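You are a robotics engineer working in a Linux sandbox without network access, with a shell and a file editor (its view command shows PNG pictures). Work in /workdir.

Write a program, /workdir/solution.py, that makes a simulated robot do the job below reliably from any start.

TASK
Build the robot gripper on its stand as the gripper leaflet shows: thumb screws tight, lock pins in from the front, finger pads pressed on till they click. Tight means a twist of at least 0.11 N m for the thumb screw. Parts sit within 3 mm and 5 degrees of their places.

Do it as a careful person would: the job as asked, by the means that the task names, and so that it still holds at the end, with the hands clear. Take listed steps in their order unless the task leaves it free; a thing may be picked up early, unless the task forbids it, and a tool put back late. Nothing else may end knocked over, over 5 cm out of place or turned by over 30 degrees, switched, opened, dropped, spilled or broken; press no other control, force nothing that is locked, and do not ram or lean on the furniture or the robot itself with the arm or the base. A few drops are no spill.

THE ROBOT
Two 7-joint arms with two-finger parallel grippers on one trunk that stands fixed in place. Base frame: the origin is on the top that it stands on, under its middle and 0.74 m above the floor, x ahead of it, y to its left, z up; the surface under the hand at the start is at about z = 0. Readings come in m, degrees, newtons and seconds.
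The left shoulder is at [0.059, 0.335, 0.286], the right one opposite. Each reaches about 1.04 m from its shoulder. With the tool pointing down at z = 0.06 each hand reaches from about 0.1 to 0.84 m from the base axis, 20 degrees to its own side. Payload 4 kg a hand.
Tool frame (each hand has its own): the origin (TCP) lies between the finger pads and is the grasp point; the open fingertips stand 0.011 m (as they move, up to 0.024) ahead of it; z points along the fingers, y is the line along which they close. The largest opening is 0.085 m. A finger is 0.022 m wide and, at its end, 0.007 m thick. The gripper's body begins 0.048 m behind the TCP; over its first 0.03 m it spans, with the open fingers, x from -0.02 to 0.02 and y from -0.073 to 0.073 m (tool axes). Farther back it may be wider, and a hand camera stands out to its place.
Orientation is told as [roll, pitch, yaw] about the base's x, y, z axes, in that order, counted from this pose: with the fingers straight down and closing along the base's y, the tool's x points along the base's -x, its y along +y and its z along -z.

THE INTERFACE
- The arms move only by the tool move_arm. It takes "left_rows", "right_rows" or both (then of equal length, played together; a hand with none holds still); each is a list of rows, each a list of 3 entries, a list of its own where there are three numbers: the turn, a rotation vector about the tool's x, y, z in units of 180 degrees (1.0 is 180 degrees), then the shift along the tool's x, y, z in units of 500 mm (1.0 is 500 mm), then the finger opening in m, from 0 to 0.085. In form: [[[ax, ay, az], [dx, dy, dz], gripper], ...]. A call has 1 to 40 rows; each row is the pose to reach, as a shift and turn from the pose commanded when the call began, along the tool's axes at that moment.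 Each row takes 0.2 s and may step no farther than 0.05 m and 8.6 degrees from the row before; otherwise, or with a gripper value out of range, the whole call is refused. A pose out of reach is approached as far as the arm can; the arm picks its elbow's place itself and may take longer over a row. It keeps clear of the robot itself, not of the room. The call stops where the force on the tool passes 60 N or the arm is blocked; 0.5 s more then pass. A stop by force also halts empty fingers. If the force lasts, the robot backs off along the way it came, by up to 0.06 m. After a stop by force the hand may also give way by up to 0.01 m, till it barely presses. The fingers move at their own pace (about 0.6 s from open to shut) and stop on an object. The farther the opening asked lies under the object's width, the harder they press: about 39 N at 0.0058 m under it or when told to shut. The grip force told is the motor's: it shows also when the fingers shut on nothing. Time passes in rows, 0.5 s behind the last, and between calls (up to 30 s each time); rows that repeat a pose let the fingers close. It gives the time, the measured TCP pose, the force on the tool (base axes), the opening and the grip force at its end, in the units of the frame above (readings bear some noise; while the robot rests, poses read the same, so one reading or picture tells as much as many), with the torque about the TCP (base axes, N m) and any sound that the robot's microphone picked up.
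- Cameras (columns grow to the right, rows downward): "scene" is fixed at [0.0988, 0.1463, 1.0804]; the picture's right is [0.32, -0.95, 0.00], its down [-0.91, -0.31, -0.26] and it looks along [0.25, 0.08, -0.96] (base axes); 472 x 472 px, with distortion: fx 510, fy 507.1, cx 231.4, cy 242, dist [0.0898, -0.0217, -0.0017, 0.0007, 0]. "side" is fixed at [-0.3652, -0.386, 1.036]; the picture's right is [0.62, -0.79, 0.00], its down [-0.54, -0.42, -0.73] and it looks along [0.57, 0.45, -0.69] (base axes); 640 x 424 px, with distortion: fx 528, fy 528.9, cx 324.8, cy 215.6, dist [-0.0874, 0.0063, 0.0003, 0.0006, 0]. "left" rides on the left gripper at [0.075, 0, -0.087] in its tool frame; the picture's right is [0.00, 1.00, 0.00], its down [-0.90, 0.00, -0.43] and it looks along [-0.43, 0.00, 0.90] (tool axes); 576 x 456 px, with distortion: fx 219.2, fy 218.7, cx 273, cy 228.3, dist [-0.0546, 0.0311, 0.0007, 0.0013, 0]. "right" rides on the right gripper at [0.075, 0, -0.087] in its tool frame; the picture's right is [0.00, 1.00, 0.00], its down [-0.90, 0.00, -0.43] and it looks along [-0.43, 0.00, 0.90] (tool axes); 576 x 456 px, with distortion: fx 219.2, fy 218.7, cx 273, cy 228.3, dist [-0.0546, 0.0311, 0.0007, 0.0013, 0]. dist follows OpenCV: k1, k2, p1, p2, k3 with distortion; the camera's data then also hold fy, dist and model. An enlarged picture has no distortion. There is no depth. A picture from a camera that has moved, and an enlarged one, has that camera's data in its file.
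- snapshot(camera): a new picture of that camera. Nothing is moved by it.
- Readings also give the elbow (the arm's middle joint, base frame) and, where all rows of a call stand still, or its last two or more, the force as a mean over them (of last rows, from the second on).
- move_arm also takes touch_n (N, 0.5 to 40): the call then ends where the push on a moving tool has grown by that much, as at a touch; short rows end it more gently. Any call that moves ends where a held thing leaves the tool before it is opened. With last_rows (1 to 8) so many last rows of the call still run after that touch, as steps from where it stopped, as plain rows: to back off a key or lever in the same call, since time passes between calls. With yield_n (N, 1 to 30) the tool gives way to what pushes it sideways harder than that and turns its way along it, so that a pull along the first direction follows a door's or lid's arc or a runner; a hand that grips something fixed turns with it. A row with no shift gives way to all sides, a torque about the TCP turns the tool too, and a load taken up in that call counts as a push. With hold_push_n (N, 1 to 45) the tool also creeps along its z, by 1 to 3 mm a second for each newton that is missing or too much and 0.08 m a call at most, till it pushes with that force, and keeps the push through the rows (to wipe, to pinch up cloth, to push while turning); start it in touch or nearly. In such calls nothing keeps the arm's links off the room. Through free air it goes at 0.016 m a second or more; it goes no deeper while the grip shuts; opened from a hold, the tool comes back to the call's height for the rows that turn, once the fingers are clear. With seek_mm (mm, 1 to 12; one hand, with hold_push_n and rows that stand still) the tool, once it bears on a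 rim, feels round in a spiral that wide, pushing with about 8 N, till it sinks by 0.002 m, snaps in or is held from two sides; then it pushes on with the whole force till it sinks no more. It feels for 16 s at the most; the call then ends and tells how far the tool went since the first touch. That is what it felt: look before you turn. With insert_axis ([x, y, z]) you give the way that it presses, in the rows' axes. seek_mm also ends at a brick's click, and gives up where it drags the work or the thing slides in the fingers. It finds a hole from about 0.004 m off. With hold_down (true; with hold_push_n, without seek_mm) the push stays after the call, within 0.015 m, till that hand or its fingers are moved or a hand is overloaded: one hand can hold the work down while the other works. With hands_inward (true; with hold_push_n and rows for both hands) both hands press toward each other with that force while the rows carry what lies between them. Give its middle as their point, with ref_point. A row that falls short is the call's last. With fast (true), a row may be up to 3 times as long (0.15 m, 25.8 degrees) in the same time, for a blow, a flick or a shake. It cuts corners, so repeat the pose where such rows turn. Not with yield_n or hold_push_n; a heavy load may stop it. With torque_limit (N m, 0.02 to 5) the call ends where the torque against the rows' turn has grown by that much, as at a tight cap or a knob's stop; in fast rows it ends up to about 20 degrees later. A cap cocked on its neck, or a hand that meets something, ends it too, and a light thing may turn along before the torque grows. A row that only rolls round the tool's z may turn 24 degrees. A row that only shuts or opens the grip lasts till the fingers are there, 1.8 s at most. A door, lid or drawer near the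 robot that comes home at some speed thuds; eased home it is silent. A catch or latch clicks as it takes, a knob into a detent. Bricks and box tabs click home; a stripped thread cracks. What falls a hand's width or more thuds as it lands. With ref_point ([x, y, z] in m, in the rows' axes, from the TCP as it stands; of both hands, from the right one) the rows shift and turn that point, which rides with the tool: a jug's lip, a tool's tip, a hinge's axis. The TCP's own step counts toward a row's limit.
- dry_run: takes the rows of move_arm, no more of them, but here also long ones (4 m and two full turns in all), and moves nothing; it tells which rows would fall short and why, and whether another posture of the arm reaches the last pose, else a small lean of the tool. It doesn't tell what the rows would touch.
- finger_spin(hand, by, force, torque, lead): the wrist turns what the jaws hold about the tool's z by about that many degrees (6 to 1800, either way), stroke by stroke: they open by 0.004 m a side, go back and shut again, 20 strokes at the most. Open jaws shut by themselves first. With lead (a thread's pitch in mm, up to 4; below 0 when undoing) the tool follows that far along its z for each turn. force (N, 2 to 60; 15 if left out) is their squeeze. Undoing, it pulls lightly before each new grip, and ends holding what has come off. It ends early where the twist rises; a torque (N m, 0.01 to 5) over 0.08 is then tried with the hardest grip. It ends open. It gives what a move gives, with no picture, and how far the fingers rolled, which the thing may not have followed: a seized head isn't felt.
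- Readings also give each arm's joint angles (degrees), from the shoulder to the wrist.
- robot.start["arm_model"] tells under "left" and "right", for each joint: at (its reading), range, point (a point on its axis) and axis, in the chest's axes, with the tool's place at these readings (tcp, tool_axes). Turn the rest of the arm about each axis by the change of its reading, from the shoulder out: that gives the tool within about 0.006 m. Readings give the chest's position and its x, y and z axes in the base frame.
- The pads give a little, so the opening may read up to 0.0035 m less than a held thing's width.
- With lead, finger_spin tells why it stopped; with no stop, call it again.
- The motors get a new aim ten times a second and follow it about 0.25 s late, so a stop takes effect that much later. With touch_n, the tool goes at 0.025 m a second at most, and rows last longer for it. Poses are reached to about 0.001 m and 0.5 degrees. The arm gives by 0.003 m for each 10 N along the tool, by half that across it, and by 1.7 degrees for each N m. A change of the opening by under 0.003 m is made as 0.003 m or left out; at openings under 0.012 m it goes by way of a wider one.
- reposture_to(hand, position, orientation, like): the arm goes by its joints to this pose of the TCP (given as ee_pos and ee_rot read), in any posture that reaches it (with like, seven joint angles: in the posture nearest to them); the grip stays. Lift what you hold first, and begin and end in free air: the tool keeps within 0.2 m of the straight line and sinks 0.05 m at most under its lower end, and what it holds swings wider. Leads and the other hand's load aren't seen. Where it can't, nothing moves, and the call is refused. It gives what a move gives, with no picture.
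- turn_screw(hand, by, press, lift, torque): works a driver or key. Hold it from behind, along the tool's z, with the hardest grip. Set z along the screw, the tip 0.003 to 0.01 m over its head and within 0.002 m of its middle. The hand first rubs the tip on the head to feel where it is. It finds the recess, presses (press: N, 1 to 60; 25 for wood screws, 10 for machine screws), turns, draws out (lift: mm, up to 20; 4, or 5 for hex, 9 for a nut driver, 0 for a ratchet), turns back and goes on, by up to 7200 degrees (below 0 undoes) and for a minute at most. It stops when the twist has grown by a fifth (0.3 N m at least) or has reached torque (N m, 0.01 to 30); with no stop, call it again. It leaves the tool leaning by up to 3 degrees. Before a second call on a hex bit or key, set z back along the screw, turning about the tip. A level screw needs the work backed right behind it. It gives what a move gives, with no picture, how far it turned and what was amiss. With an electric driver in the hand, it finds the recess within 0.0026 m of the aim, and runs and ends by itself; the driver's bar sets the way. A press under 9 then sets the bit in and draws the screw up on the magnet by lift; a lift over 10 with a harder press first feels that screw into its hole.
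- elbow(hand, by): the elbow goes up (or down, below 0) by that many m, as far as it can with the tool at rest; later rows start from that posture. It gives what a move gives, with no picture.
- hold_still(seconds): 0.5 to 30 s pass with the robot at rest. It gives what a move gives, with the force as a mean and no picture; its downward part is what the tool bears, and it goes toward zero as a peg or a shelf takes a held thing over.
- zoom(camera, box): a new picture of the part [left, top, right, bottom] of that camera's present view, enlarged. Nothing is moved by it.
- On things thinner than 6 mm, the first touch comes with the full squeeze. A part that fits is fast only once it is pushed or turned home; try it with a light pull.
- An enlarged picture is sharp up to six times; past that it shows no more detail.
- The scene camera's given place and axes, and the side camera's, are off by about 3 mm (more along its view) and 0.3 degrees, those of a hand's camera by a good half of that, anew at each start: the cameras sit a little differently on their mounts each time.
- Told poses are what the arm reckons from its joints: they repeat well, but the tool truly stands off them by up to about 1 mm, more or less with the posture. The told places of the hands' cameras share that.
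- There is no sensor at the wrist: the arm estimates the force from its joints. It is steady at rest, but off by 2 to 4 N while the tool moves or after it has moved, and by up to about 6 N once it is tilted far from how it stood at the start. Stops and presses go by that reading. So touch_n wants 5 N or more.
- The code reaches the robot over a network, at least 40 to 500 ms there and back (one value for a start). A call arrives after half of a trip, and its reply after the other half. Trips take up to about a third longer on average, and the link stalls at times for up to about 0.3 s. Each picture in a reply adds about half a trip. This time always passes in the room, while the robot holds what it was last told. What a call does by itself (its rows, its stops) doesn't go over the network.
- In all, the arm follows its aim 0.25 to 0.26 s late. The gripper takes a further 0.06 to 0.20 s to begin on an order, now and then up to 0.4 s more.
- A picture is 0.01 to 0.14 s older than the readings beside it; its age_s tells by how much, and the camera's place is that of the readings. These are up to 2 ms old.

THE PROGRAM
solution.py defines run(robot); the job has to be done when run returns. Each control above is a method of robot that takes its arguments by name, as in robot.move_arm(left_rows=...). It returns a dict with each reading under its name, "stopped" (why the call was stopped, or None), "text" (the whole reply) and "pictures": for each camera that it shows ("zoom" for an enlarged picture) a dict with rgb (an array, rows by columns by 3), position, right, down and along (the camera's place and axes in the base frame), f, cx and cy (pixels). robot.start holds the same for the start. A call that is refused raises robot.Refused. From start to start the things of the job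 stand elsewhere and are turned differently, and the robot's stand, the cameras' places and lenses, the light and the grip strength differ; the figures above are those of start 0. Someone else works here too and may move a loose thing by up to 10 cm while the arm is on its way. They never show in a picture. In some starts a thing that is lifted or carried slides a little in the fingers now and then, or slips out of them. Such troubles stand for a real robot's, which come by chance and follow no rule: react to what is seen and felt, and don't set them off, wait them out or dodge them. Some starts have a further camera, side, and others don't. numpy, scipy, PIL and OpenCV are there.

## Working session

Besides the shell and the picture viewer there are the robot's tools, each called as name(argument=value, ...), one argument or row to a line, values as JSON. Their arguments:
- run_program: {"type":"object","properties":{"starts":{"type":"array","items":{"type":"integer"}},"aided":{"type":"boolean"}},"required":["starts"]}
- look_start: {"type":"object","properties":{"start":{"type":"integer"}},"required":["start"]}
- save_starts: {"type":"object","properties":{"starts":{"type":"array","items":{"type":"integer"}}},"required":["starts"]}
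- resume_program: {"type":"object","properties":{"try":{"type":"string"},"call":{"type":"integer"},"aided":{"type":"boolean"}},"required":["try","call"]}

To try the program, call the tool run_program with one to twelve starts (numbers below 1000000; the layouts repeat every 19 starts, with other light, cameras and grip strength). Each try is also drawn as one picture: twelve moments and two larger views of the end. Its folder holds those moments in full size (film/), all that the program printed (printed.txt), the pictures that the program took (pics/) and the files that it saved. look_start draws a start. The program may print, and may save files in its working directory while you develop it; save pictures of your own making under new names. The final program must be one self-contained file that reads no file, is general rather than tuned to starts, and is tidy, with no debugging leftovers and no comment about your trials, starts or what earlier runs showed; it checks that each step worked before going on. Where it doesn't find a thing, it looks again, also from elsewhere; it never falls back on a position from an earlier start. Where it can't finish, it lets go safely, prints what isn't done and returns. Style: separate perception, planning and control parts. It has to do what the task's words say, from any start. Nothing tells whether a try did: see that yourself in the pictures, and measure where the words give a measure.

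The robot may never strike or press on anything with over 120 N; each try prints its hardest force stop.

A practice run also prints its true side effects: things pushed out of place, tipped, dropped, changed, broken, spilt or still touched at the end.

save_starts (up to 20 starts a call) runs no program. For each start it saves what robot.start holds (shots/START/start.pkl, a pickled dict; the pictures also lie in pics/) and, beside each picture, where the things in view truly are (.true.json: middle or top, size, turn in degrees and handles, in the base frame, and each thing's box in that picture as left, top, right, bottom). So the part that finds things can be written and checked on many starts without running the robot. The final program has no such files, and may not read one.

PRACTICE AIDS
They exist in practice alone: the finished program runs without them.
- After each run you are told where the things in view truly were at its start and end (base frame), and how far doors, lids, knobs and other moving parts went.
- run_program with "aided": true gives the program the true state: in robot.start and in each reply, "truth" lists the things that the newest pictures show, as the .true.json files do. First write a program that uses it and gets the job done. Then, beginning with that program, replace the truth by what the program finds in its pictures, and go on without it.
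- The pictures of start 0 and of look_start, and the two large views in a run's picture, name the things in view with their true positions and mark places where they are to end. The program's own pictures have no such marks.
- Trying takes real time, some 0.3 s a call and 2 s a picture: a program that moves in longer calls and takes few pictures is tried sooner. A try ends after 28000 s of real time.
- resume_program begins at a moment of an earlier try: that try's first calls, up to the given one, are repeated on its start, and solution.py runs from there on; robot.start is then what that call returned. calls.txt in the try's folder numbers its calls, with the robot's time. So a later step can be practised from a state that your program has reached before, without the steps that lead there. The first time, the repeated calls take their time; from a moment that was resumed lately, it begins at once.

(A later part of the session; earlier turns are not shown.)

run_program(
  starts=[1000,1001,1002,1003,1004,1005,1006,1007,1008,1011],
)

```text
start 1000: the program ran to its end; ended at 1577 s after 769 calls; force stops 0; side effects: none; picture: runs/041_start1000/film.png
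truly, at the start (base frame, m): jaw rack middle [0.284, 0.43, 0.023], turned 95.0 degrees; gripper finger middle [0.379, 0.615, 0.042], turned -118.0 degrees; lock pin middle [0.262, 0.66, 0.026], turned -118.0 degrees; jaw sensor middle [0.235, 0.492, 0.033], turned -118.0 degrees; jaw rack middle [0.394, -0.084, 0.018], turned 129.0 degrees; gripper finger middle [0.367, 0.191, 0.042], turned -16.0 degrees; lock pin middle [0.259, 0.196, 0.026], turned -101.0 degrees; jaw sensor middle [0.283, 0.027, 0.033], turned -101.0 degrees; jaw pinion middle [0.199, 0.289, 0.012], turned -6.0 degrees; gripper cover middle [0.356, 0.064, 0.019], turned -101.0 degrees; wrist camera middle [0.479, 0.061, 0.01], turned -55.0 degrees; finger pad middle [0.163, 0.53, 0.019], turned -30.0 degrees; thumb screw middle [0.26, 0.538, 0.027], turned 62.0 degrees; finger pad middle [0.221, 0.052, 0.019], turned -101.0 degrees; thumb screw middle [0.293, 0.078, 0.027], turned 79.0 degrees; gripper leaflet middle [0.651, 0.324, 0.133], turned -87.0 degrees
truly, at the end (base frame, m): jaw rack middle [0.352, 0.318, 0.076], turned -90.0 degrees; gripper finger middle [0.358, 0.281, 0.109], turned 90.0 degrees; lock pin middle [0.352, 0.275, 0.085], turned -89.0 degrees; jaw sensor middle [0.325, 0.372, 0.069], turned 90.0 degrees; jaw rack middle [0.365, 0.302, 0.076], turned 90.0 degrees; gripper finger middle [0.358, 0.339, 0.109], turned -90.0 degrees; lock pin middle [0.351, 0.345, 0.085], turned -90.0 degrees; jaw sensor middle [0.325, 0.248, 0.069], turned 90.0 degrees; jaw pinion middle [0.358, 0.31, 0.07], turned -30.0 degrees; gripper cover middle [0.358, 0.31, 0.073], turned -90.0 degrees; wrist camera middle [0.32, 0.31, 0.063], turned -90.0 degrees; finger pad middle [0.358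, 0.329, 0.136], turned -90.0 degrees; thumb screw middle [0.358, 0.374, 0.081], turned -56.0 degrees; finger pad middle [0.358, 0.291, 0.136], turned -89.0 degrees; thumb screw middle [0.358, 0.246, 0.081], turned 137.0 degrees
The gripper is built.
calls 769 cpu 205

start 1001: the program ran to its end; ended at 1705 s after 845 calls; force stops 0; side effects: none; picture: runs/041_start1001/film.png
truly, at the start (base frame, m): jaw rack middle [0.374, 0.624, 0.018], turned 92.0 degrees; gripper finger middle [0.427, 0.481, 0.042], turned -126.0 degrees; lock pin middle [0.32, 0.506, 0.026], turned -93.0 degrees; jaw sensor middle [0.367, 0.342, 0.033], turned -93.0 degrees; jaw rack middle [0.439, 0.214, 0.022], turned -153.0 degrees; gripper finger middle [0.246, 0.062, 0.042], turned 21.0 degrees; lock pin middle [0.174, -0.003, 0.026], turned -57.0 degrees; jaw sensor middle [0.308, -0.108, 0.033], turned -57.0 degrees; jaw pinion middle [0.186, 0.275, 0.012], turned 14.0 degrees; gripper cover middle [0.335, -0.031, 0.019], turned -57.0 degrees; wrist camera middle [0.213, 0.123, 0.01], turned 30.0 degrees; finger pad middle [0.302, 0.358, 0.019], turned -93.0 degrees; thumb screw middle [0.37, 0.394, 0.027], turned 87.0 degrees; finger pad middle [0.246, -0.134, 0.019], turned -57.0 degrees; thumb screw middle [0.28, -0.064, 0.027], turned 123.0 degrees; left parts board middle [0.368, 0.424, 0.018], turned -93.0 degrees
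truly, at the end (base frame, m): jaw rack middle [0.365, 0.203, 0.076], turned 90.0 degrees; gripper finger middle [0.358, 0.182, 0.109], turned 90.0 degrees; lock pin middle [0.351, 0.245, 0.085], turned -91.0 degrees; jaw sensor middle [0.325, 0.272, 0.069], turned -90.0 degrees; jaw rack middle [0.351, 0.218, 0.076], turned -90.0 degrees; gripper finger middle [0.358, 0.239, 0.109], turned -90.0 degrees; lock pin middle [0.351, 0.176, 0.085], turned -91.0 degrees; jaw sensor middle [0.325, 0.148, 0.069], turned 90.0 degrees; jaw pinion middle [0.358, 0.21, 0.07], turned 1.0 degrees; gripper cover middle [0.358, 0.21, 0.073], turned -90.0 degrees; wrist camera middle [0.32, 0.21, 0.063], turned -90.0 degrees; finger pad middle [0.358, 0.229, 0.136], turned 90.0 degrees; thumb screw middle [0.358, 0.274, 0.081], turned -116.0 degrees; finger pad middle [0.358, 0.193, 0.136], turned -89.0 degrees; thumb screw middle [0.358, 0.146, 0.081], turned 65.0 degrees
The gripper is built.
calls 845 cpu 202

start 1002: the program ran to its end; ended at 1640 s after 766 calls; force stops 0; side effects: none; picture: runs/041_start1002/film.png
truly, at the start (base frame, m): jaw rack middle [0.56, 0.109, 0.018], turned 65.0 degrees; gripper finger middle [0.27, 0.207, 0.042], turned -81.0 degrees; lock pin middle [0.15, 0.172, 0.026], turned -81.0 degrees; jaw sensor middle [0.231, 0.022, 0.033], turned -81.0 degrees; jaw rack middle [0.153, -0.165, 0.018], turned -92.0 degrees; gripper finger middle [0.426, -0.303, 0.042], turned 1.0 degrees; lock pin middle [0.282, -0.315, 0.026], turned -93.0 degrees; jaw sensor middle [0.33, -0.479, 0.033], turned -93.0 degrees; jaw pinion middle [0.252, -0.105, 0.012], turned -151.0 degrees; gripper cover middle [0.397, -0.432,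 0.019], turned -93.0 degrees; wrist camera middle [0.255, -0.173, 0.01], turned -121.0 degrees; finger pad middle [0.165, 0.042, 0.019], turned -166.0 degrees; thumb screw middle [0.223, 0.074, 0.027], turned 99.0 degrees; finger pad middle [0.265, -0.464, 0.019], turned -93.0 degrees; thumb screw middle [0.333, -0.427, 0.027], turned 87.0 degrees; gripper leaflet middle [0.615, -0.21, 0.133], turned -82.0 degrees
truly, at the end (base frame, m): jaw rack middle [0.365, -0.148, 0.076], turned 90.0 degrees; gripper finger middle [0.358, -0.169, 0.109], turned 90.0 degrees; lock pin middle [0.352, -0.175, 0.085], turned -90.0 degrees; jaw sensor middle [0.325, -0.078, 0.069], turned 90.0 degrees; jaw rack middle [0.352, -0.132, 0.076], turned -90.0 degrees; gripper finger middle [0.359, -0.111, 0.109], turned -90.0 degrees; lock pin middle [0.352, -0.105, 0.085], turned -89.0 degrees; jaw sensor middle [0.325, -0.202, 0.069], turned 90.0 degrees; jaw pinion middle [0.358, -0.14, 0.07], turned 121.0 degrees; gripper cover middle [0.358, -0.14, 0.073], turned -90.0 degrees; wrist camera middle [0.32, -0.14, 0.063], turned -90.0 degrees; finger pad middle [0.359, -0.122, 0.136], turned 90.0 degrees; thumb screw middle [0.358, -0.076, 0.081], turned -46.0 degrees; finger pad middle [0.358, -0.159, 0.136], turned -90.0 degrees; thumb screw middle [0.358, -0.204, 0.081], turned 137.0 degrees
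The gripper is built.
calls 766 cpu 204

start 1003: the program ran to its end; ended at 2112 s after 937 calls; force stops 0; side effects: none; picture: runs/041_start1003/film.png
truly, at the start (base frame, m): jaw rack middle [0.064, 0.219, 0.018], turned -55.0 degrees; gripper finger middle [0.329, 0.346, 0.042], turned -129.0 degrees; lock pin middle [0.205, 0.347, 0.026], turned -85.0 degrees; jaw sensor middle [0.274, 0.191, 0.033], turned -85.0 degrees; jaw rack middle [0.119, -0.007, 0.018], turned -171.0 degrees; gripper finger middle [0.359, -0.113, 0.042], turned -93.0 degrees; lock pin middle [0.234, -0.122, 0.026], turned -93.0 degrees; jaw sensor middle [0.281, -0.286, 0.033], turned -93.0 degrees; jaw pinion middle [0.315, 0.222, 0.02], turned -116.0 degrees; gripper cover middle [0.348, -0.239, 0.019], turned -93.0 degrees; wrist camera middle [0.147, -0.208, 0.01], turned 145.0 degrees; finger pad middle [0.203, 0.21, 0.019], turned 42.0 degrees; thumb screw middle [0.269, 0.243, 0.027], turned 95.0 degrees; finger pad middle [0.216, -0.27, 0.019], turned -93.0 degrees; thumb screw middle [0.284, -0.234, 0.027], turned 87.0 degrees; gripper leaflet middle [0.521, 0.096, 0.133], turned -94.0 degrees
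truly, at the end (base frame, m): jaw rack middle [0.265, 0.052, 0.076], turned 90.0 degrees; gripper finger middle [0.259, 0.031, 0.109], turned 90.0 degrees; lock pin middle [0.252, 0.025, 0.085], turned -97.0 degrees; jaw sensor middle [0.225, 0.122, 0.069], turned 90.0 degrees; jaw rack middle [0.252, 0.068, 0.076], turned -91.0 degrees; gripper finger middle [0.259, 0.089, 0.109], turned -91.0 degrees; lock pin middle [0.252, 0.095, 0.085], turned -91.0 degrees; jaw sensor middle [0.225, -0.002, 0.069], turned 90.0 degrees; jaw pinion middle [0.258, 0.06, 0.07], turned 148.0 degrees; gripper cover middle [0.259, 0.06, 0.073], turned -90.0 degrees; wrist camera middle [0.22, 0.06, 0.063], turned -90.0 degrees; finger pad middle [0.259, 0.078, 0.136], turned -91.0 degrees; thumb screw middle [0.258, 0.124, 0.081], turned -41.0 degrees; finger pad middle [0.259, 0.04, 0.136], turned -90.0 degrees; thumb screw middle [0.258, -0.004, 0.081], turned -71.0 degrees
Trying again: the left hand was stopped on its way out (stopped in row 3 (left hand): the held thing left the tool).
Looking again: the finger has slipped out of the fingers.
Looking again: the finger pad isn't where it was.
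Trying again: the right arm was stopped on its way (stopped (right hand): the held thing left the tool).
Looking again: the sensor has slipped out of the fingers.
The gripper is built.
calls 937 cpu 242

start 1004: the program ran to its end; ended at 2056 s after 1009 calls; force stops 0; side effects: none; picture: runs/041_start1004/film.png
truly, at the start (base frame, m): jaw rack middle [0.322, 0.12, 0.026], turned -87.0 degrees; gripper finger middle [0.277, 0.202, 0.042], turned -77.0 degrees; lock pin middle [0.16, 0.159, 0.026], turned -77.0 degrees; jaw sensor middle [0.251, 0.015, 0.033], turned -77.0 degrees; jaw rack middle [0.511, -0.38, 0.018], turned -104.0 degrees; gripper finger middle [0.42, -0.271, 0.042], turned -89.0 degrees; lock pin middle [0.296, -0.288, 0.026], turned -89.0 degrees; jaw sensor middle [0.353, -0.448, 0.033], turned -89.0 degrees; jaw pinion middle [0.265, -0.099, 0.012], turned 116.0 degrees; gripper cover middle [0.417, -0.398, 0.019], turned -89.0 degrees; wrist camera middle [0.17, -0.17, 0.01], turned -127.0 degrees; finger pad middle [0.184, 0.012, 0.019], turned -77.0 degrees; thumb screw middle [0.239, 0.066, 0.027], turned 103.0 degrees; finger pad middle [0.287, -0.437, 0.019], turned -89.0 degrees; thumb screw middle [0.334, -0.393, 0.026], turned 152.0 degrees; right parts board middle [0.349, -0.366, 0.018], turned -89.0 degrees
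truly, at the end (base frame, m): jaw rack middle [0.351, -0.133, 0.076], turned -90.0 degrees; gripper finger middle [0.358, -0.166, 0.109], turned 90.0 degrees; lock pin middle [0.351, -0.172, 0.085], turned -91.0 degrees; jaw sensor middle [0.251, 0.015, 0.033], turned -77.0 degrees; jaw rack middle [0.365, -0.145, 0.076], turned 90.0 degrees; gripper finger middle [0.358, -0.113, 0.109], turned -90.0 degrees; lock pin middle [0.351, -0.107, 0.085], turned -89.0 degrees; jaw sensor middle [0.353, -0.449, 0.033], turned -89.0 degrees; jaw pinion middle [0.358, -0.14, 0.07], turned 41.0 degrees; gripper cover middle [0.358, -0.139, 0.073], turned -90.0 degrees; wrist camera middle [0.17, -0.17, 0.01], turned -127.0 degrees; finger pad middle [0.358, -0.123, 0.136], turned 90.0 degrees; thumb screw middle [0.358, -0.076, 0.081], turned -42.0 degrees; finger pad middle [0.445, -0.02, 0.008], turned 90.0 degrees; thumb screw middle [0.358, -0.204, 0.081], turned 134.0 degrees
Looking again: the lock pin isn't between the fingers as planned.
Looking again: the lock pin isn't between the fingers as planned.
Looking again: the lock pin can't be gripped as it seems to lie.
Trying again: the right arm was stopped on its way (stopped (right hand): the held thing left the tool).
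Looking again: the finger pad has slipped out of the fingers.
Trying again: the right arm was stopped on its way (stopped (right hand): the held thing left the tool).
Looking again: the finger pad has slipped out of the fingers.
Trying again: the finger pad doesn't go in.
Trying again: the finger pad doesn't go in.
Trying again: the left arm was stopped on its way (stopped (left hand): the held thing left the tool).
Looking again: the finger pad has slipped out of the fingers.
Trying again: the finger pad doesn't go in.
Giving up: the finger pad couldn't be fitted (Unfinished).
Not done: finger pad, sensor, sensor, wrist camera.
calls 1009 cpu 241

start 1005: the program ran to its end; ended at 1820 s after 847 calls; force stops 0; side effects: none; picture: runs/041_start1005/film.png
truly, at the start (base frame, m): jaw rack middle [0.46, 0.596, 0.026], turned -125.0 degrees; gripper finger middle [0.452, 0.669, 0.042], turned 161.0 degrees; lock pin middle [0.339, 0.699, 0.026], turned -98.0 degrees; jaw sensor middle [0.371, 0.531, 0.033], turned -98.0 degrees; jaw rack middle [0.14, 0.419, 0.018], turned -108.0 degrees; gripper finger middle [0.438, 0.217, 0.042], turned -97.0 degrees; lock pin middle [0.313, 0.217, 0.026], turned -97.0 degrees; jaw sensor middle [0.348, 0.05, 0.033], turned -97.0 degrees; jaw pinion middle [0.282, 0.718, 0.016], turned 105.0 degrees; gripper cover middle [0.418, 0.092, 0.019], turned -97.0 degrees; wrist camera middle [0.17, 0.118, 0.01], turned 8.0 degrees; finger pad middle [0.307, 0.553, 0.019], turned -98.0 degrees; thumb screw middle [0.396, 0.563, 0.026], turned -163.0 degrees; finger pad middle [0.287, 0.081, 0.019], turned 70.0 degrees; thumb screw middle [0.355, 0.102, 0.027], turned 83.0 degrees; right parts board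 middle [0.354, 0.132, 0.018], turned -97.0 degrees
truly, at the end (base frame, m): jaw rack middle [0.352, 0.418, 0.076], turned -90.0 degrees; gripper finger middle [0.358, 0.382, 0.109], turned 91.0 degrees; lock pin middle [0.351, 0.376, 0.085], turned -89.0 degrees; jaw sensor middle [0.325, 0.472, 0.069], turned -90.0 degrees; jaw rack middle [0.365, 0.403, 0.076], turned 91.0 degrees; gripper finger middle [0.359, 0.439, 0.109], turned -90.0 degrees; lock pin middle [0.352, 0.445, 0.085], turned -91.0 degrees; jaw sensor middle [0.325, 0.348, 0.069], turned 90.0 degrees; jaw pinion middle [0.358, 0.41, 0.07], turned 33.0 degrees; gripper cover middle [0.358, 0.41, 0.073], turned -90.0 degrees; wrist camera middle [0.32, 0.41, 0.063], turned -90.0 degrees; finger pad middle [0.359, 0.429, 0.136], turned 90.0 degrees; thumb screw middle [0.358, 0.474, 0.081], turned -103.0 degrees; finger pad middle [0.358, 0.392, 0.136], turned -89.0 degrees; thumb screw middle [0.358, 0.346, 0.081], turned 138.0 degrees
Looking again: the lock pin isn't between the fingers as planned.
The gripper is built.
calls 847 cpu 222

start 1006: the program ran to its end; ended at 1684 s after 805 calls; force stops 0; side effects: none; picture: runs/041_start1006/film.png
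truly, at the start (base frame, m): jaw rack middle [0.182, 0.365, 0.018], turned 70.0 degrees; gripper finger middle [0.325, 0.206, 0.042], turned -107.0 degrees; lock pin middle [0.222, 0.254, 0.026], turned -100.0 degrees; jaw sensor middle [0.249, 0.086, 0.033], turned -100.0 degrees; jaw rack middle [0.097, 0.078, 0.018], turned 106.0 degrees; gripper finger middle [0.365, -0.152, 0.042], turned -93.0 degrees; lock pin middle [0.241, -0.16, 0.026], turned -93.0 degrees; jaw sensor middle [0.288, -0.324, 0.033], turned -93.0 degrees; jaw pinion middle [0.346, 0.348, 0.012], turned 77.0 degrees; gripper cover middle [0.355, -0.278, 0.019], turned -93.0 degrees; wrist camera middle [0.191, -0.44, 0.01], turned -87.0 degrees; finger pad middle [0.186, 0.109, 0.019], turned -100.0 degrees; thumb screw middle [0.258, 0.137, 0.027], turned 80.0 degrees; finger pad middle [0.223, -0.309, 0.019], turned -93.0 degrees; thumb screw middle [0.291, -0.272, 0.027], turned 87.0 degrees; gripper leaflet middle [0.53, -0.115, 0.133], turned -96.0 degrees
truly, at the end (base frame, m): jaw rack middle [0.265, -0.048, 0.076], turned 90.0 degrees; gripper finger middle [0.259, -0.069, 0.109], turned 90.0 degrees; lock pin middle [0.252, -0.075, 0.085], turned -91.0 degrees; jaw sensor middle [0.225, 0.022, 0.069], turned -90.0 degrees; jaw rack middle [0.252, -0.033, 0.076], turned -90.0 degrees; gripper finger middle [0.259, -0.012, 0.109], turned -90.0 degrees; lock pin middle [0.252, -0.005, 0.085], turned -91.0 degrees; jaw sensor middle [0.225, -0.102, 0.069], turned 90.0 degrees; jaw pinion middle [0.258, -0.04, 0.07], turned -28.0 degrees; gripper cover middle [0.258, -0.04, 0.073], turned -90.0 degrees; wrist camera middle [0.22, -0.04, 0.063], turned -90.0 degrees; finger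 pad middle [0.259, -0.022, 0.136], turned 90.0 degrees; thumb screw middle [0.258, 0.024, 0.081], turned -40.0 degrees; finger pad middle [0.259, -0.059, 0.136], turned 90.0 degrees; thumb screw middle [0.258, -0.104, 0.081], turned 139.0 degrees
Trying again: the right arm was stopped on its way (stopped (right hand): the held thing left the tool).
Looking again: the wrist camera has slipped out of the fingers.
The gripper is built.
calls 805 cpu 223

start 1007: the program ran to its end; ended at 1650 s after 753 calls; force stops 0; side effects: none; picture: runs/041_start1007/film.png
truly, at the start (base frame, m): jaw rack middle [0.533, 0.571, 0.018], turned 80.0 degrees; gripper finger middle [0.327, 0.562, 0.042], turned -77.0 degrees; lock pin middle [0.209, 0.519, 0.026], turned -77.0 degrees; jaw sensor middle [0.299, 0.375, 0.033], turned -77.0 degrees; jaw rack middle [0.29, 0.257, 0.019], turned 115.0 degrees; gripper finger middle [0.415, 0.092, 0.042], turned 45.0 degrees; lock pin middle [0.309, 0.07, 0.026], turned -91.0 degrees; jaw sensor middle [0.363, -0.092, 0.033], turned -91.0 degrees; jaw pinion middle [0.228, 0.676, 0.012], turned -72.0 degrees; gripper cover middle [0.428, -0.043, 0.019], turned -91.0 degrees; wrist camera middle [0.223, -0.012, 0.01], turned 179.0 degrees; finger pad middle [0.232, 0.372, 0.019], turned -77.0 degrees; thumb screw middle [0.288, 0.426, 0.027], turned 103.0 degrees; finger pad middle [0.302, -0.098, 0.019], turned 65.0 degrees; thumb screw middle [0.364, -0.04, 0.027], turned 89.0 degrees; right parts board middle [0.36, -0.01, 0.018], turned -91.0 degrees
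truly, at the end (base frame, m): jaw rack middle [0.365, 0.253, 0.076], turned 90.0 degrees; gripper finger middle [0.358, 0.232, 0.109], turned 90.0 degrees; lock pin middle [0.352, 0.226, 0.085], turned -90.0 degrees; jaw sensor middle [0.325, 0.322, 0.069], turned -90.0 degrees; jaw rack middle [0.352, 0.268, 0.076], turned -90.0 degrees; gripper finger middle [0.359, 0.289, 0.109], turned -90.0 degrees; lock pin middle [0.352, 0.295, 0.085], turned -90.0 degrees; jaw sensor middle [0.325, 0.198, 0.069], turned 90.0 degrees; jaw pinion middle [0.358, 0.26, 0.07], turned -178.0 degrees; gripper cover middle [0.359, 0.26, 0.073], turned -90.0 degrees; wrist camera middle [0.32, 0.26, 0.063], turned -90.0 degrees; finger pad middle [0.359, 0.279, 0.136], turned -90.0 degrees; thumb screw middle [0.358, 0.324, 0.081], turned 19.0 degrees; finger pad middle [0.358, 0.242, 0.136], turned -90.0 degrees; thumb screw middle [0.358, 0.196, 0.081], turned 136.0 degrees
The gripper is built.
calls 753 cpu 195

start 1008: the program ran to its end; ended at 2155 s after 1059 calls; force stops 0; side effects: none; picture: runs/041_start1008/film.png
truly, at the start (base frame, m): jaw rack middle [0.147, 0.577, 0.018], turned -97.0 degrees; gripper finger middle [0.36, 0.689, 0.042], turned -90.0 degrees; lock pin middle [0.236, 0.674, 0.026], turned -90.0 degrees; jaw sensor middle [0.292, 0.513, 0.033], turned -90.0 degrees; jaw rack middle [0.2, 0.332, 0.018], turned 111.0 degrees; gripper finger middle [0.288, 0.209, 0.042], turned -111.0 degrees; lock pin middle [0.156, 0.196, 0.026], turned -93.0 degrees; jaw sensor middle [0.202, 0.032, 0.033], turned -93.0 degrees; jaw pinion middle [0.493, 0.63, 0.012], turned 163.0 degrees; gripper cover middle [0.269, 0.078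, 0.019], turned -93.0 degrees; wrist camera middle [0.18, 0.39, 0.01], turned 34.0 degrees; finger pad middle [0.226, 0.525, 0.019], turned -90.0 degrees; thumb screw middle [0.292, 0.565, 0.027], turned 90.0 degrees; finger pad middle [0.137, 0.048, 0.019], turned -93.0 degrees; thumb screw middle [0.205, 0.084, 0.027], turned 87.0 degrees; left parts board middle [0.288, 0.595, 0.018], turned -90.0 degrees
truly, at the end (base frame, m): jaw rack middle [0.315, 0.353, 0.076], turned 90.0 degrees; gripper finger middle [0.309, 0.332, 0.109], turned 90.0 degrees; lock pin middle [0.302, 0.326, 0.085], turned -90.0 degrees; jaw sensor middle [0.275, 0.422, 0.069], turned -90.0 degrees; jaw rack middle [0.301, 0.368, 0.076], turned -90.0 degrees; gripper finger middle [0.308, 0.389, 0.109], turned -90.0 degrees; lock pin middle [0.301, 0.395, 0.085], turned -91.0 degrees; jaw sensor middle [0.275, 0.298, 0.069], turned -90.0 degrees; jaw pinion middle [0.308, 0.36, 0.07], turned -178.0 degrees; gripper cover middle [0.308, 0.36, 0.073], turned -90.0 degrees; wrist camera middle [0.27, 0.36, 0.063], turned -90.0 degrees; finger pad middle [0.308, 0.379, 0.136], turned 90.0 degrees; thumb screw middle [0.308, 0.424, 0.081], turned -116.0 degrees; finger pad middle [0.309, 0.342, 0.136], turned -90.0 degrees; thumb screw middle [0.308, 0.296, 0.081], turned 137.0 degrees
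Trying again: the left arm was stopped on its way (stopped (left hand): the held thing left the tool).
Looking again: the pinion has slipped out of the fingers.
Looking again: the rack isn't where it was.
Trying again: the left hand was stopped on its way out (stopped in row 3 (left hand): the held thing left the tool).
Looking again: the finger has slipped out of the fingers.
Trying again: the left arm was stopped on its way (stopped (left hand): the held thing left the tool).
Looking again: the finger pad has slipped out of the fingers.
Trying again: the right arm was stopped on its way (stopped (right hand): the held thing left the tool).
Looking again: the wrist camera has slipped out of the fingers.
The gripper is built.
calls 1059 cpu 259

start 1011: the program ran to its end; ended at 1675 s after 786 calls; force stops 0; side effects: none; picture: runs/041_start1011/film.png
truly, at the start (base frame, m): jaw rack middle [0.05, 0.551, 0.018], turned -120.0 degrees; gripper finger middle [0.36, 0.64, 0.042], turned -90.0 degrees; lock pin middle [0.236, 0.624, 0.026], turned -90.0 degrees; jaw sensor middle [0.292, 0.463, 0.033], turned -90.0 degrees; jaw rack middle [0.254, -0.106, 0.018], turned 130.0 degrees; gripper finger middle [0.353, 0.208, 0.042], turned -27.0 degrees; lock pin middle [0.249, 0.169, 0.026], turned -85.0 degrees; jaw sensor middle [0.318, 0.013, 0.033], turned -85.0 degrees; jaw pinion middle [0.499, 0.545, 0.012], turned 63.0 degrees; gripper cover middle [0.378, 0.068, 0.019], turned -85.0 degrees; wrist camera middle [0.361, 0.384, 0.016], turned -134.0 degrees; finger pad middle [0.226, 0.475, 0.019], turned -90.0 degrees; thumb screw middle [0.241, 0.597, 0.018], turned 147.0 degrees; finger pad middle [0.265, 0.035, 0.019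], turned -127.0 degrees; thumb screw middle [0.314, 0.065, 0.027], turned 95.0 degrees; right parts board middle [0.307, 0.095, 0.018], turned -85.0 degrees
truly, at the end (base frame, m): jaw rack middle [0.302, 0.318, 0.076], turned -90.0 degrees; gripper finger middle [0.309, 0.282, 0.109], turned 90.0 degrees; lock pin middle [0.302, 0.276, 0.085], turned -90.0 degrees; jaw sensor middle [0.275, 0.372, 0.069], turned -90.0 degrees; jaw rack middle [0.315, 0.303, 0.076], turned 90.0 degrees; gripper finger middle [0.309, 0.339, 0.109], turned -90.0 degrees; lock pin middle [0.302, 0.345, 0.085], turned -90.0 degrees; jaw sensor middle [0.275, 0.248, 0.069], turned -90.0 degrees; jaw pinion middle [0.308, 0.31, 0.07], turned -30.0 degrees; gripper cover middle [0.309, 0.31, 0.073], turned -90.0 degrees; wrist camera middle [0.27, 0.31, 0.063], turned -90.0 degrees; finger pad middle [0.309, 0.329, 0.136], turned -90.0 degrees; thumb screw middle [0.308, 0.374, 0.081], turned -51.0 degrees; finger pad middle [0.309, 0.292, 0.136], turned -90.0 degrees; thumb screw middle [0.308, 0.246, 0.081], turned 138.0 degrees
The gripper is built.
calls 786 cpu 235
```

```bash
cd /workdir; dev/lg 041_start1004 '==== finger pad 0' | cut -c1-175 | grep -v 'press\|like' | head -120
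```

```text
==== finger pad 0 (state_693) cpu 212
== plan finger pad right w=14.7 tilt 1>0 to=seat grip <0.00 0.00 29.98 | 127.3 127.3 0.0> 1.2s
#716 move r n15 d21.0 g0 touch=6 > 359.8 -122.6 172.7 | -1.5 0.1 179.6 F 1.2 -0.9 0.9 w15.0  STOP row 6 touch
  * touch 0.01649 <-0.22 0.21 16.49 | 0.1 -0.0 -0.1>
#717 move r n5 d0.0 g0 hold_=8 seek_=2 > 358.5 -123.6 157.1 | -1.8 0.3 178.9 F 0.9 0.2 7.8 w15.0  the right: [-0.0014, -0.0011, -0.0001]
#718 move r n7 d6.0 g0 touch=3 > 358.0 -124.2 157.2 | -1.9 0.4 179.3 F 0.8 0.4 2.2 w15.0  STOP row 2 touch
  * seek 0.001033 <1.59 -1.38 1.03 | 0.4 0.4 -0.4>
  * push -0.000261 <1.82 -1.34 -0.26 | 0.3 0.4 0.1>
  * end -0.000261 <1.82 -1.34 -0.26 | 0.3 0.4 0.1>
  * misfit <1.11 0.03 -0.21 | 0.4 1.7 -0.5>
  * closed 0.001126
==== finger pad 1 (state_736) cpu 216
== plan finger pad right w=14.7 tilt 7>7 to=seat grip <0.00 -2.48 31.44 | -123.7 123.7 7.6> 3.0s
!! Trying again: the right arm was stopped on its way (stopped (right hand): the held thing left the tool; the commanded pose is now the measured one).
!! Looking again: the finger pad has slipped out of the fingers.
  * board 0.9295 <-1.26 -1.17 -0.03 | -0.0 0.0 0.2> (np.float64(0.00013702130715617338), np.float64(0.21053236385439056))
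  * found finger pad 0.8988 <309.46 -433.24 8.09 | -0.3 0.5 92.6>
== plan finger pad right w=14.7 tilt 1>0 to=seat grip <0.00 0.00 29.98 | 127.3 127.3 0.0> 0.9s
!! Trying again: the right arm was stopped on its way (stopped (right hand): the held thing left the tool; the commanded pose is now the measured one).
!! Looking again: the finger pad has slipped out of the fingers.
  * board 0.9243 <-0.03 -0.04 0.21 | 0.0 0.0 -0.0> (np.float64(0.00016075388463093618), np.float64(0.027263257796114986))
  * found finger pad 0.8993 <352.41 -311.52 8.11 | -0.8 0.4 121.2>
== plan finger pad left w=20.9 tilt 5>4 to=seat grip <1.45 0.00 31.96 | -0.0 -176.0 -0.0> 0.8s
#826 move l n14 d21.0 g0 touch=6 > 358.5 -158.0 174.3 | -0.1 4.4 90.5 F 0.5 2.7 -0.8 w20.4  STOP row 7 touch
  * touch 0.01633 <-0.50 -0.32 16.33 | -0.0 -0.2 0.1>
#827 move l n5 d0.0 g0 hold_=8 seek_=2 > 357.2 -159.0 173.6 | -0.6 5.0 89.4 F 2.6 4.7 5.5 w20.4  the left: [-0.0015, -0.0005, -0.0003]
#828 move l n6 d6.0 g0 touch=3 > 357.2 -159.6 174.1 | -0.5 4.8 90.6 F 1.6 3.9 -0.4 w20.4  STOP row 4 touch
  * seek 0.01613 <-2.31 0.77 16.13 | -0.4 0.2 0.2>
  * end 0.01613 <-2.31 0.77 16.13 | -0.4 0.2 0.2>
#839 move l n15 d21.0 g0 touch=6 > 357.9 -158.2 174.4 | -0.1 3.6 89.5 F 0.9 2.3 0.4 w20.4  STOP row 6 touch
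  * touch 0.01677 <-0.89 -0.58 16.77 | -0.2 0.2 -0.1>
#840 move l n5 d0.0 g0 hold_=8 seek_=2 > 358.9 -158.7 173.7 | -0.1 3.6 89.3 F -1.9 3.9 6.7 w20.4  the left: [0.0009, -0.0009, -0.0004]
#841 move l n7 d6.0 g0 touch=3 > 358.8 -158.3 174.0 | -0.1 3.8 89.3 F -1.1 1.4 -1.3 w20.4  STOP row 4 touch
  * seek 0.01637 <-1.09 -1.48 16.37 | -0.2 0.4 -0.3>
  * end 0.01637 <-1.09 -1.48 16.37 | -0.2 0.4 -0.3>
#852 move l n14 d21.0 g0 touch=6 > 358.4 -155.2 174.0 | 0.0 5.4 89.9 F 1.0 2.4 0.4 w20.4  STOP row 6 touch
  * touch 0.01612 <-0.60 -0.37 16.12 | -0.1 0.0 -0.0>
#853 move l n5 d0.0 g0 hold_=8 seek_=2 > 357.9 -156.5 173.8 | -0.3 5.7 88.9 F 0.8 2.8 5.7 w20.4  the left: [-0.0008, -0.0008, -0.0001]
#854 move l n7 d6.0 g0 touch=3 > 356.9 -156.5 174.0 | -0.2 5.5 90.0 F 0.0 2.1 0.0 w20.4  STOP row 4 touch
  * seek 0.01609 <-1.96 1.01 16.09 | -0.3 0.1 0.1>
  * end 0.01609 <-1.96 1.01 16.09 | -0.3 0.1 0.1>
!! Trying again: the finger pad doesn't go in.
== plan finger pad left w=14.7 tilt 7>7 to=seat grip <0.00 -2.48 31.44 | -123.7 -123.7 -7.6> 0.8s
  . held <1.00 0.00 0.63 | -0.0 0.2 0.0> True
#894 move l n14 d21.0 g0 touch=6 > 362.5 -157.3 177.1 | -1.7 7.0 -0.3 F -0.1 3.0 -1.1 w14.3  STOP row 5 touch
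  * touch 0.01909 <-0.65 -0.50 19.09 | -0.1 0.2 0.1>
#895 move l n5 d0.0 g0 hold_=8 seek_=2 > 361.2 -157.7 176.9 | -1.6 6.7 -1.4 F 1.7 4.1 4.5 w14.3  the left: [-0.0013, -0.0004, 0.0]
#896 move l n6 d6.0 g0 touch=3 > 360.2 -158.0 177.1 | -1.9 6.7 -0.3 F 1.1 3.9 -1.0 w14.3  STOP row 3 touch
  * seek 0.01905 <-1.47 1.63 19.05 | -0.4 0.4 0.1>
  * end 0.01905 <-1.47 1.63 19.05 | -0.4 0.4 0.1>
#907 move l n14 d21.0 g0 touch=6 > 361.9 -159.1 177.2 | 0.0 7.2 0.3 F 1.5 3.2 -2.5 w14.3  STOP row 5 touch
  * touch 0.01956 <-0.75 -0.56 19.56 | 0.1 -0.3 0.2>
#908 move l n5 d0.0 g0 hold_=8 seek_=2 > 361.0 -159.7 176.9 | -0.4 6.8 -1.0 F 1.6 3.5 4.8 w14.3  the left: [-0.0008, -0.0005, -0.0001]
#909 move l n6 d6.0 g0 touch=3 > 360.2 -159.9 177.2 | -0.4 7.2 0.0 F 0.7 3.1 -1.4 w14.3  STOP row 3 touch
  * seek 0.01955 <-1.75 1.14 19.55 | 0.1 0.1 -0.1>
  * end 0.01955 <-1.75 1.14 19.55 | 0.1 0.1 -0.1>
#920 move l n14 d21.0 g0 touch=6 > 362.2 -158.1 177.1 | 0.3 7.0 0.1 F 0.2 3.2 -1.7 w14.3  STOP row 5 touch
  * touch 0.01869 <-0.73 -0.33 18.69 | -0.0 -0.2 0.0>
#921 move l n5 d0.0 g0 hold_=8 seek_=2 > 361.7 -159.1 176.9 | -0.2 6.7 -1.0 F 2.0 2.7 5.1 w14.3  the left: [-0.0008, -0.0005, -0.0002]
#922 move l n6 d6.0 g0 touch=3 > 360.8 -159.2 177.0 | -0.1 6.9 0.0 F 1.2 2.4 -1.6 w14.3  STOP row 4 touch
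  * seek 0.01859 <-2.05 1.01 18.59 | -0.1 0.2 -0.0>
  * end 0.01859 <-2.05 1.01 18.59 | -0.1 0.2 -0.0>
!! Trying again: the finger pad doesn't go in.
#928 repo l   > 434.4 -55.4 155.8 | -0.1 2.7 -140.0 F 1.4 1.1 -2.7 w0.0 q=[46, 38, -2, 80, 4, 61, -90] heard: thud stopped (left hand): the held thing left the tool
!! Trying again: the left arm was stopped on its way (stopped (left hand): the held thing left the tool; the commanded pose is now the measured one).
!! Looking again: the finger pad has slipped out of the fingers.
  * found finger pad 0.8941 <494.70 -50.20 8.45 | -18.7 -91.5 -17.8>
== plan finger pad right w=20.9 tilt 33>60 to=seat grip <22.68 0.00 27.81 | -0.0 -120.0 -0.0> 0.9s
#962 move r n15 d21.0 g0 touch=6 > 358.1 -181.2 170.8 | -0.2 60.3 -90.0 F 4.7 -0.1 3.5 w20.4  STOP row 6 touch
  * touch 0.01673 <-0.50 -0.39 16.73 | 0.1 0.1 0.0>
#963 move r n5 d0.0 g0 hold_=8 seek_=2 > 357.5 -180.0 170.1 | -0.1 60.5 -91.0 F 4.1 -1.1 9.6 w20.4  the right: [-0.0004, 0.0015, -0.0005]
#964 move r n6 d6.0 g0 touch=3 > 357.6 -180.3 170.4 | 0.2 60.6 -89.6 F 3.9 -0.3 4.7 w20.4  STOP row 3 touch
  * seek 0.01645 <-1.55 -0.81 16.45 | 0.3 0.4 0.1>
  * end 0.01645 <-1.55 -0.81 16.45 | 0.3 0.4 0.1>
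#975 move r n15 d21.0 g0 touch=6 > 356.6 -178.9 170.9 | 0.3 60.3 -89.5 F 4.6 1.1 3.1 w20.4  STOP row 6 touch
  * touch 0.01658 <0.01 -0.55 16.58 | 0.2 0.1 0.3>
#976 move r n5 d0.0 g0 hold_=8 seek_=2 > 357.2 -179.6 170.2 | -0.4 60.8 -89.7 F 3.8 2.8 10.4 w20.4  the right: [0.0006, -0.0012, -0.0003]
#977 move r n7 d6.0 g0 touch=3 > 356.9 -179.9 170.4 | -0.3 60.8 -90.4 F 3.7 1.0 4.3 w20.4  STOP row 4 touch
  * seek 0.01628 <0.76 -0.24 16.28 | -0.1 0.6 -0.0>
  * end 0.01628 <0.76 -0.24 16.28 | -0.1 0.6 -0.0>
#988 move r n14 d21.0 g0 touch=6 > 358.0 -180.1 170.6 | -0.3 60.2 -90.6 F 4.5 0.4 4.5 w20.4  STOP row 6 touch
  * touch 0.01662 <-0.18 0.19 16.62 | -0.1 -0.0 -0.0>
#989 move r n5 d0.0 g0 hold_=8 seek_=2 > 357.6 -181.2 170.0 | -0.5 60.8 -91.3 F 3.8 1.8 9.4 w20.4  the right: [0.0002, -0.0015, -0.0002]
#990 move r n6 d6.0 g0 touch=3 > 357.7 -181.5 170.2 | -0.5 60.7 -90.6 F 4.0 0.8 4.8 w20.4  STOP row 3 touch
  * seek 0.01641 <0.98 -0.22 16.41 | -0.2 0.5 0.2>
  * end 0.01641 <0.98 -0.22 16.41 | -0.2 0.5 0.2>
!! Trying again: the finger pad doesn't go in.
!! Giving up: the finger pad couldn't be fitted (Unfinished).
!! Not done: finger pad, sensor, sensor, wrist camera.
```

```bash
cd /workdir; grep -E '^#(82[2-9]|83[0-9]|95[7-9]|96[0-2]) ' runs/041_start1004/log.txt | cut -c1-130 | grep zoom; dev/lg 041_start1004 '==== finger 0' '==== finger pad 0' | grep -E 'closed|misfit|====|!!' | cut -c1-120; sed -n '/^def pad_shape/,/^def sensor_shape/p' dev/m11_parts.py; grep -A3 '^#82[1-4] zoom' runs/041_start1004/log.txt | grep '  \. ' | cut -c1-120
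```

```text
#823 zoom
#824 zoom
#831 zoom
#833 zoom
#834 zoom
#836 zoom
#837 zoom
#957 zoom
#959 zoom
#960 zoom
==== finger 0 (state_318) cpu 149
  * misfit <-1.05 0.24 0.30 | 0.1 1.3 -0.7>
  * closed 0.0009714
==== finger 1 (state_362) cpu 155
  * misfit <-0.59 0.24 0.18 | -0.2 0.3 0.1>
  * closed 0.0006038
==== lock pin 0 (state_406) cpu 160
  * misfit <-0.03 0.03 -1.08 | 0.1 -0.1 -0.0>
  * closed 0.0004316
==== lock pin 1 (state_448) cpu 165
!! Looking again: the lock pin isn't between the fingers as planned.
!! Looking again: the lock pin isn't between the fingers as planned.
!! Looking again: the lock pin can't be gripped as it seems to lie.
  * misfit <0.56 -0.19 0.52 | 0.5 0.1 0.0>
  * closed 0.0006707
def pad_shape():
    return Shape([Solid(block(14.7, 20.9, (0, 22)), "orange", 1.8), Solid(block(8, 14, (0, 18)), "hole")], 1.0, True)


def sensor_shape():
  . finger n=1 e=0.83 p=0.96 s=0.91 by <-0.96 -0.95 0.22 | -0.1 0.3 0.4>
  . finger n=2 e=0.82 p=1.00 s=0.90 by <-0.63 0.02 0.32 | 0.0 0.2 0.1>
```

```bash
cd /workdir; dev/pic 041_start1004 823,824,831,834,959,960 3 0.7; grep -E 'zoom' runs/041_start1004/log.txt | sed -n '/^#72[0-9]/p;/^#73[0-9]/p' | tr '\n' ' '
```

```text
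#724 zoom #727 zoom #733 zoom #736 zoom 
```

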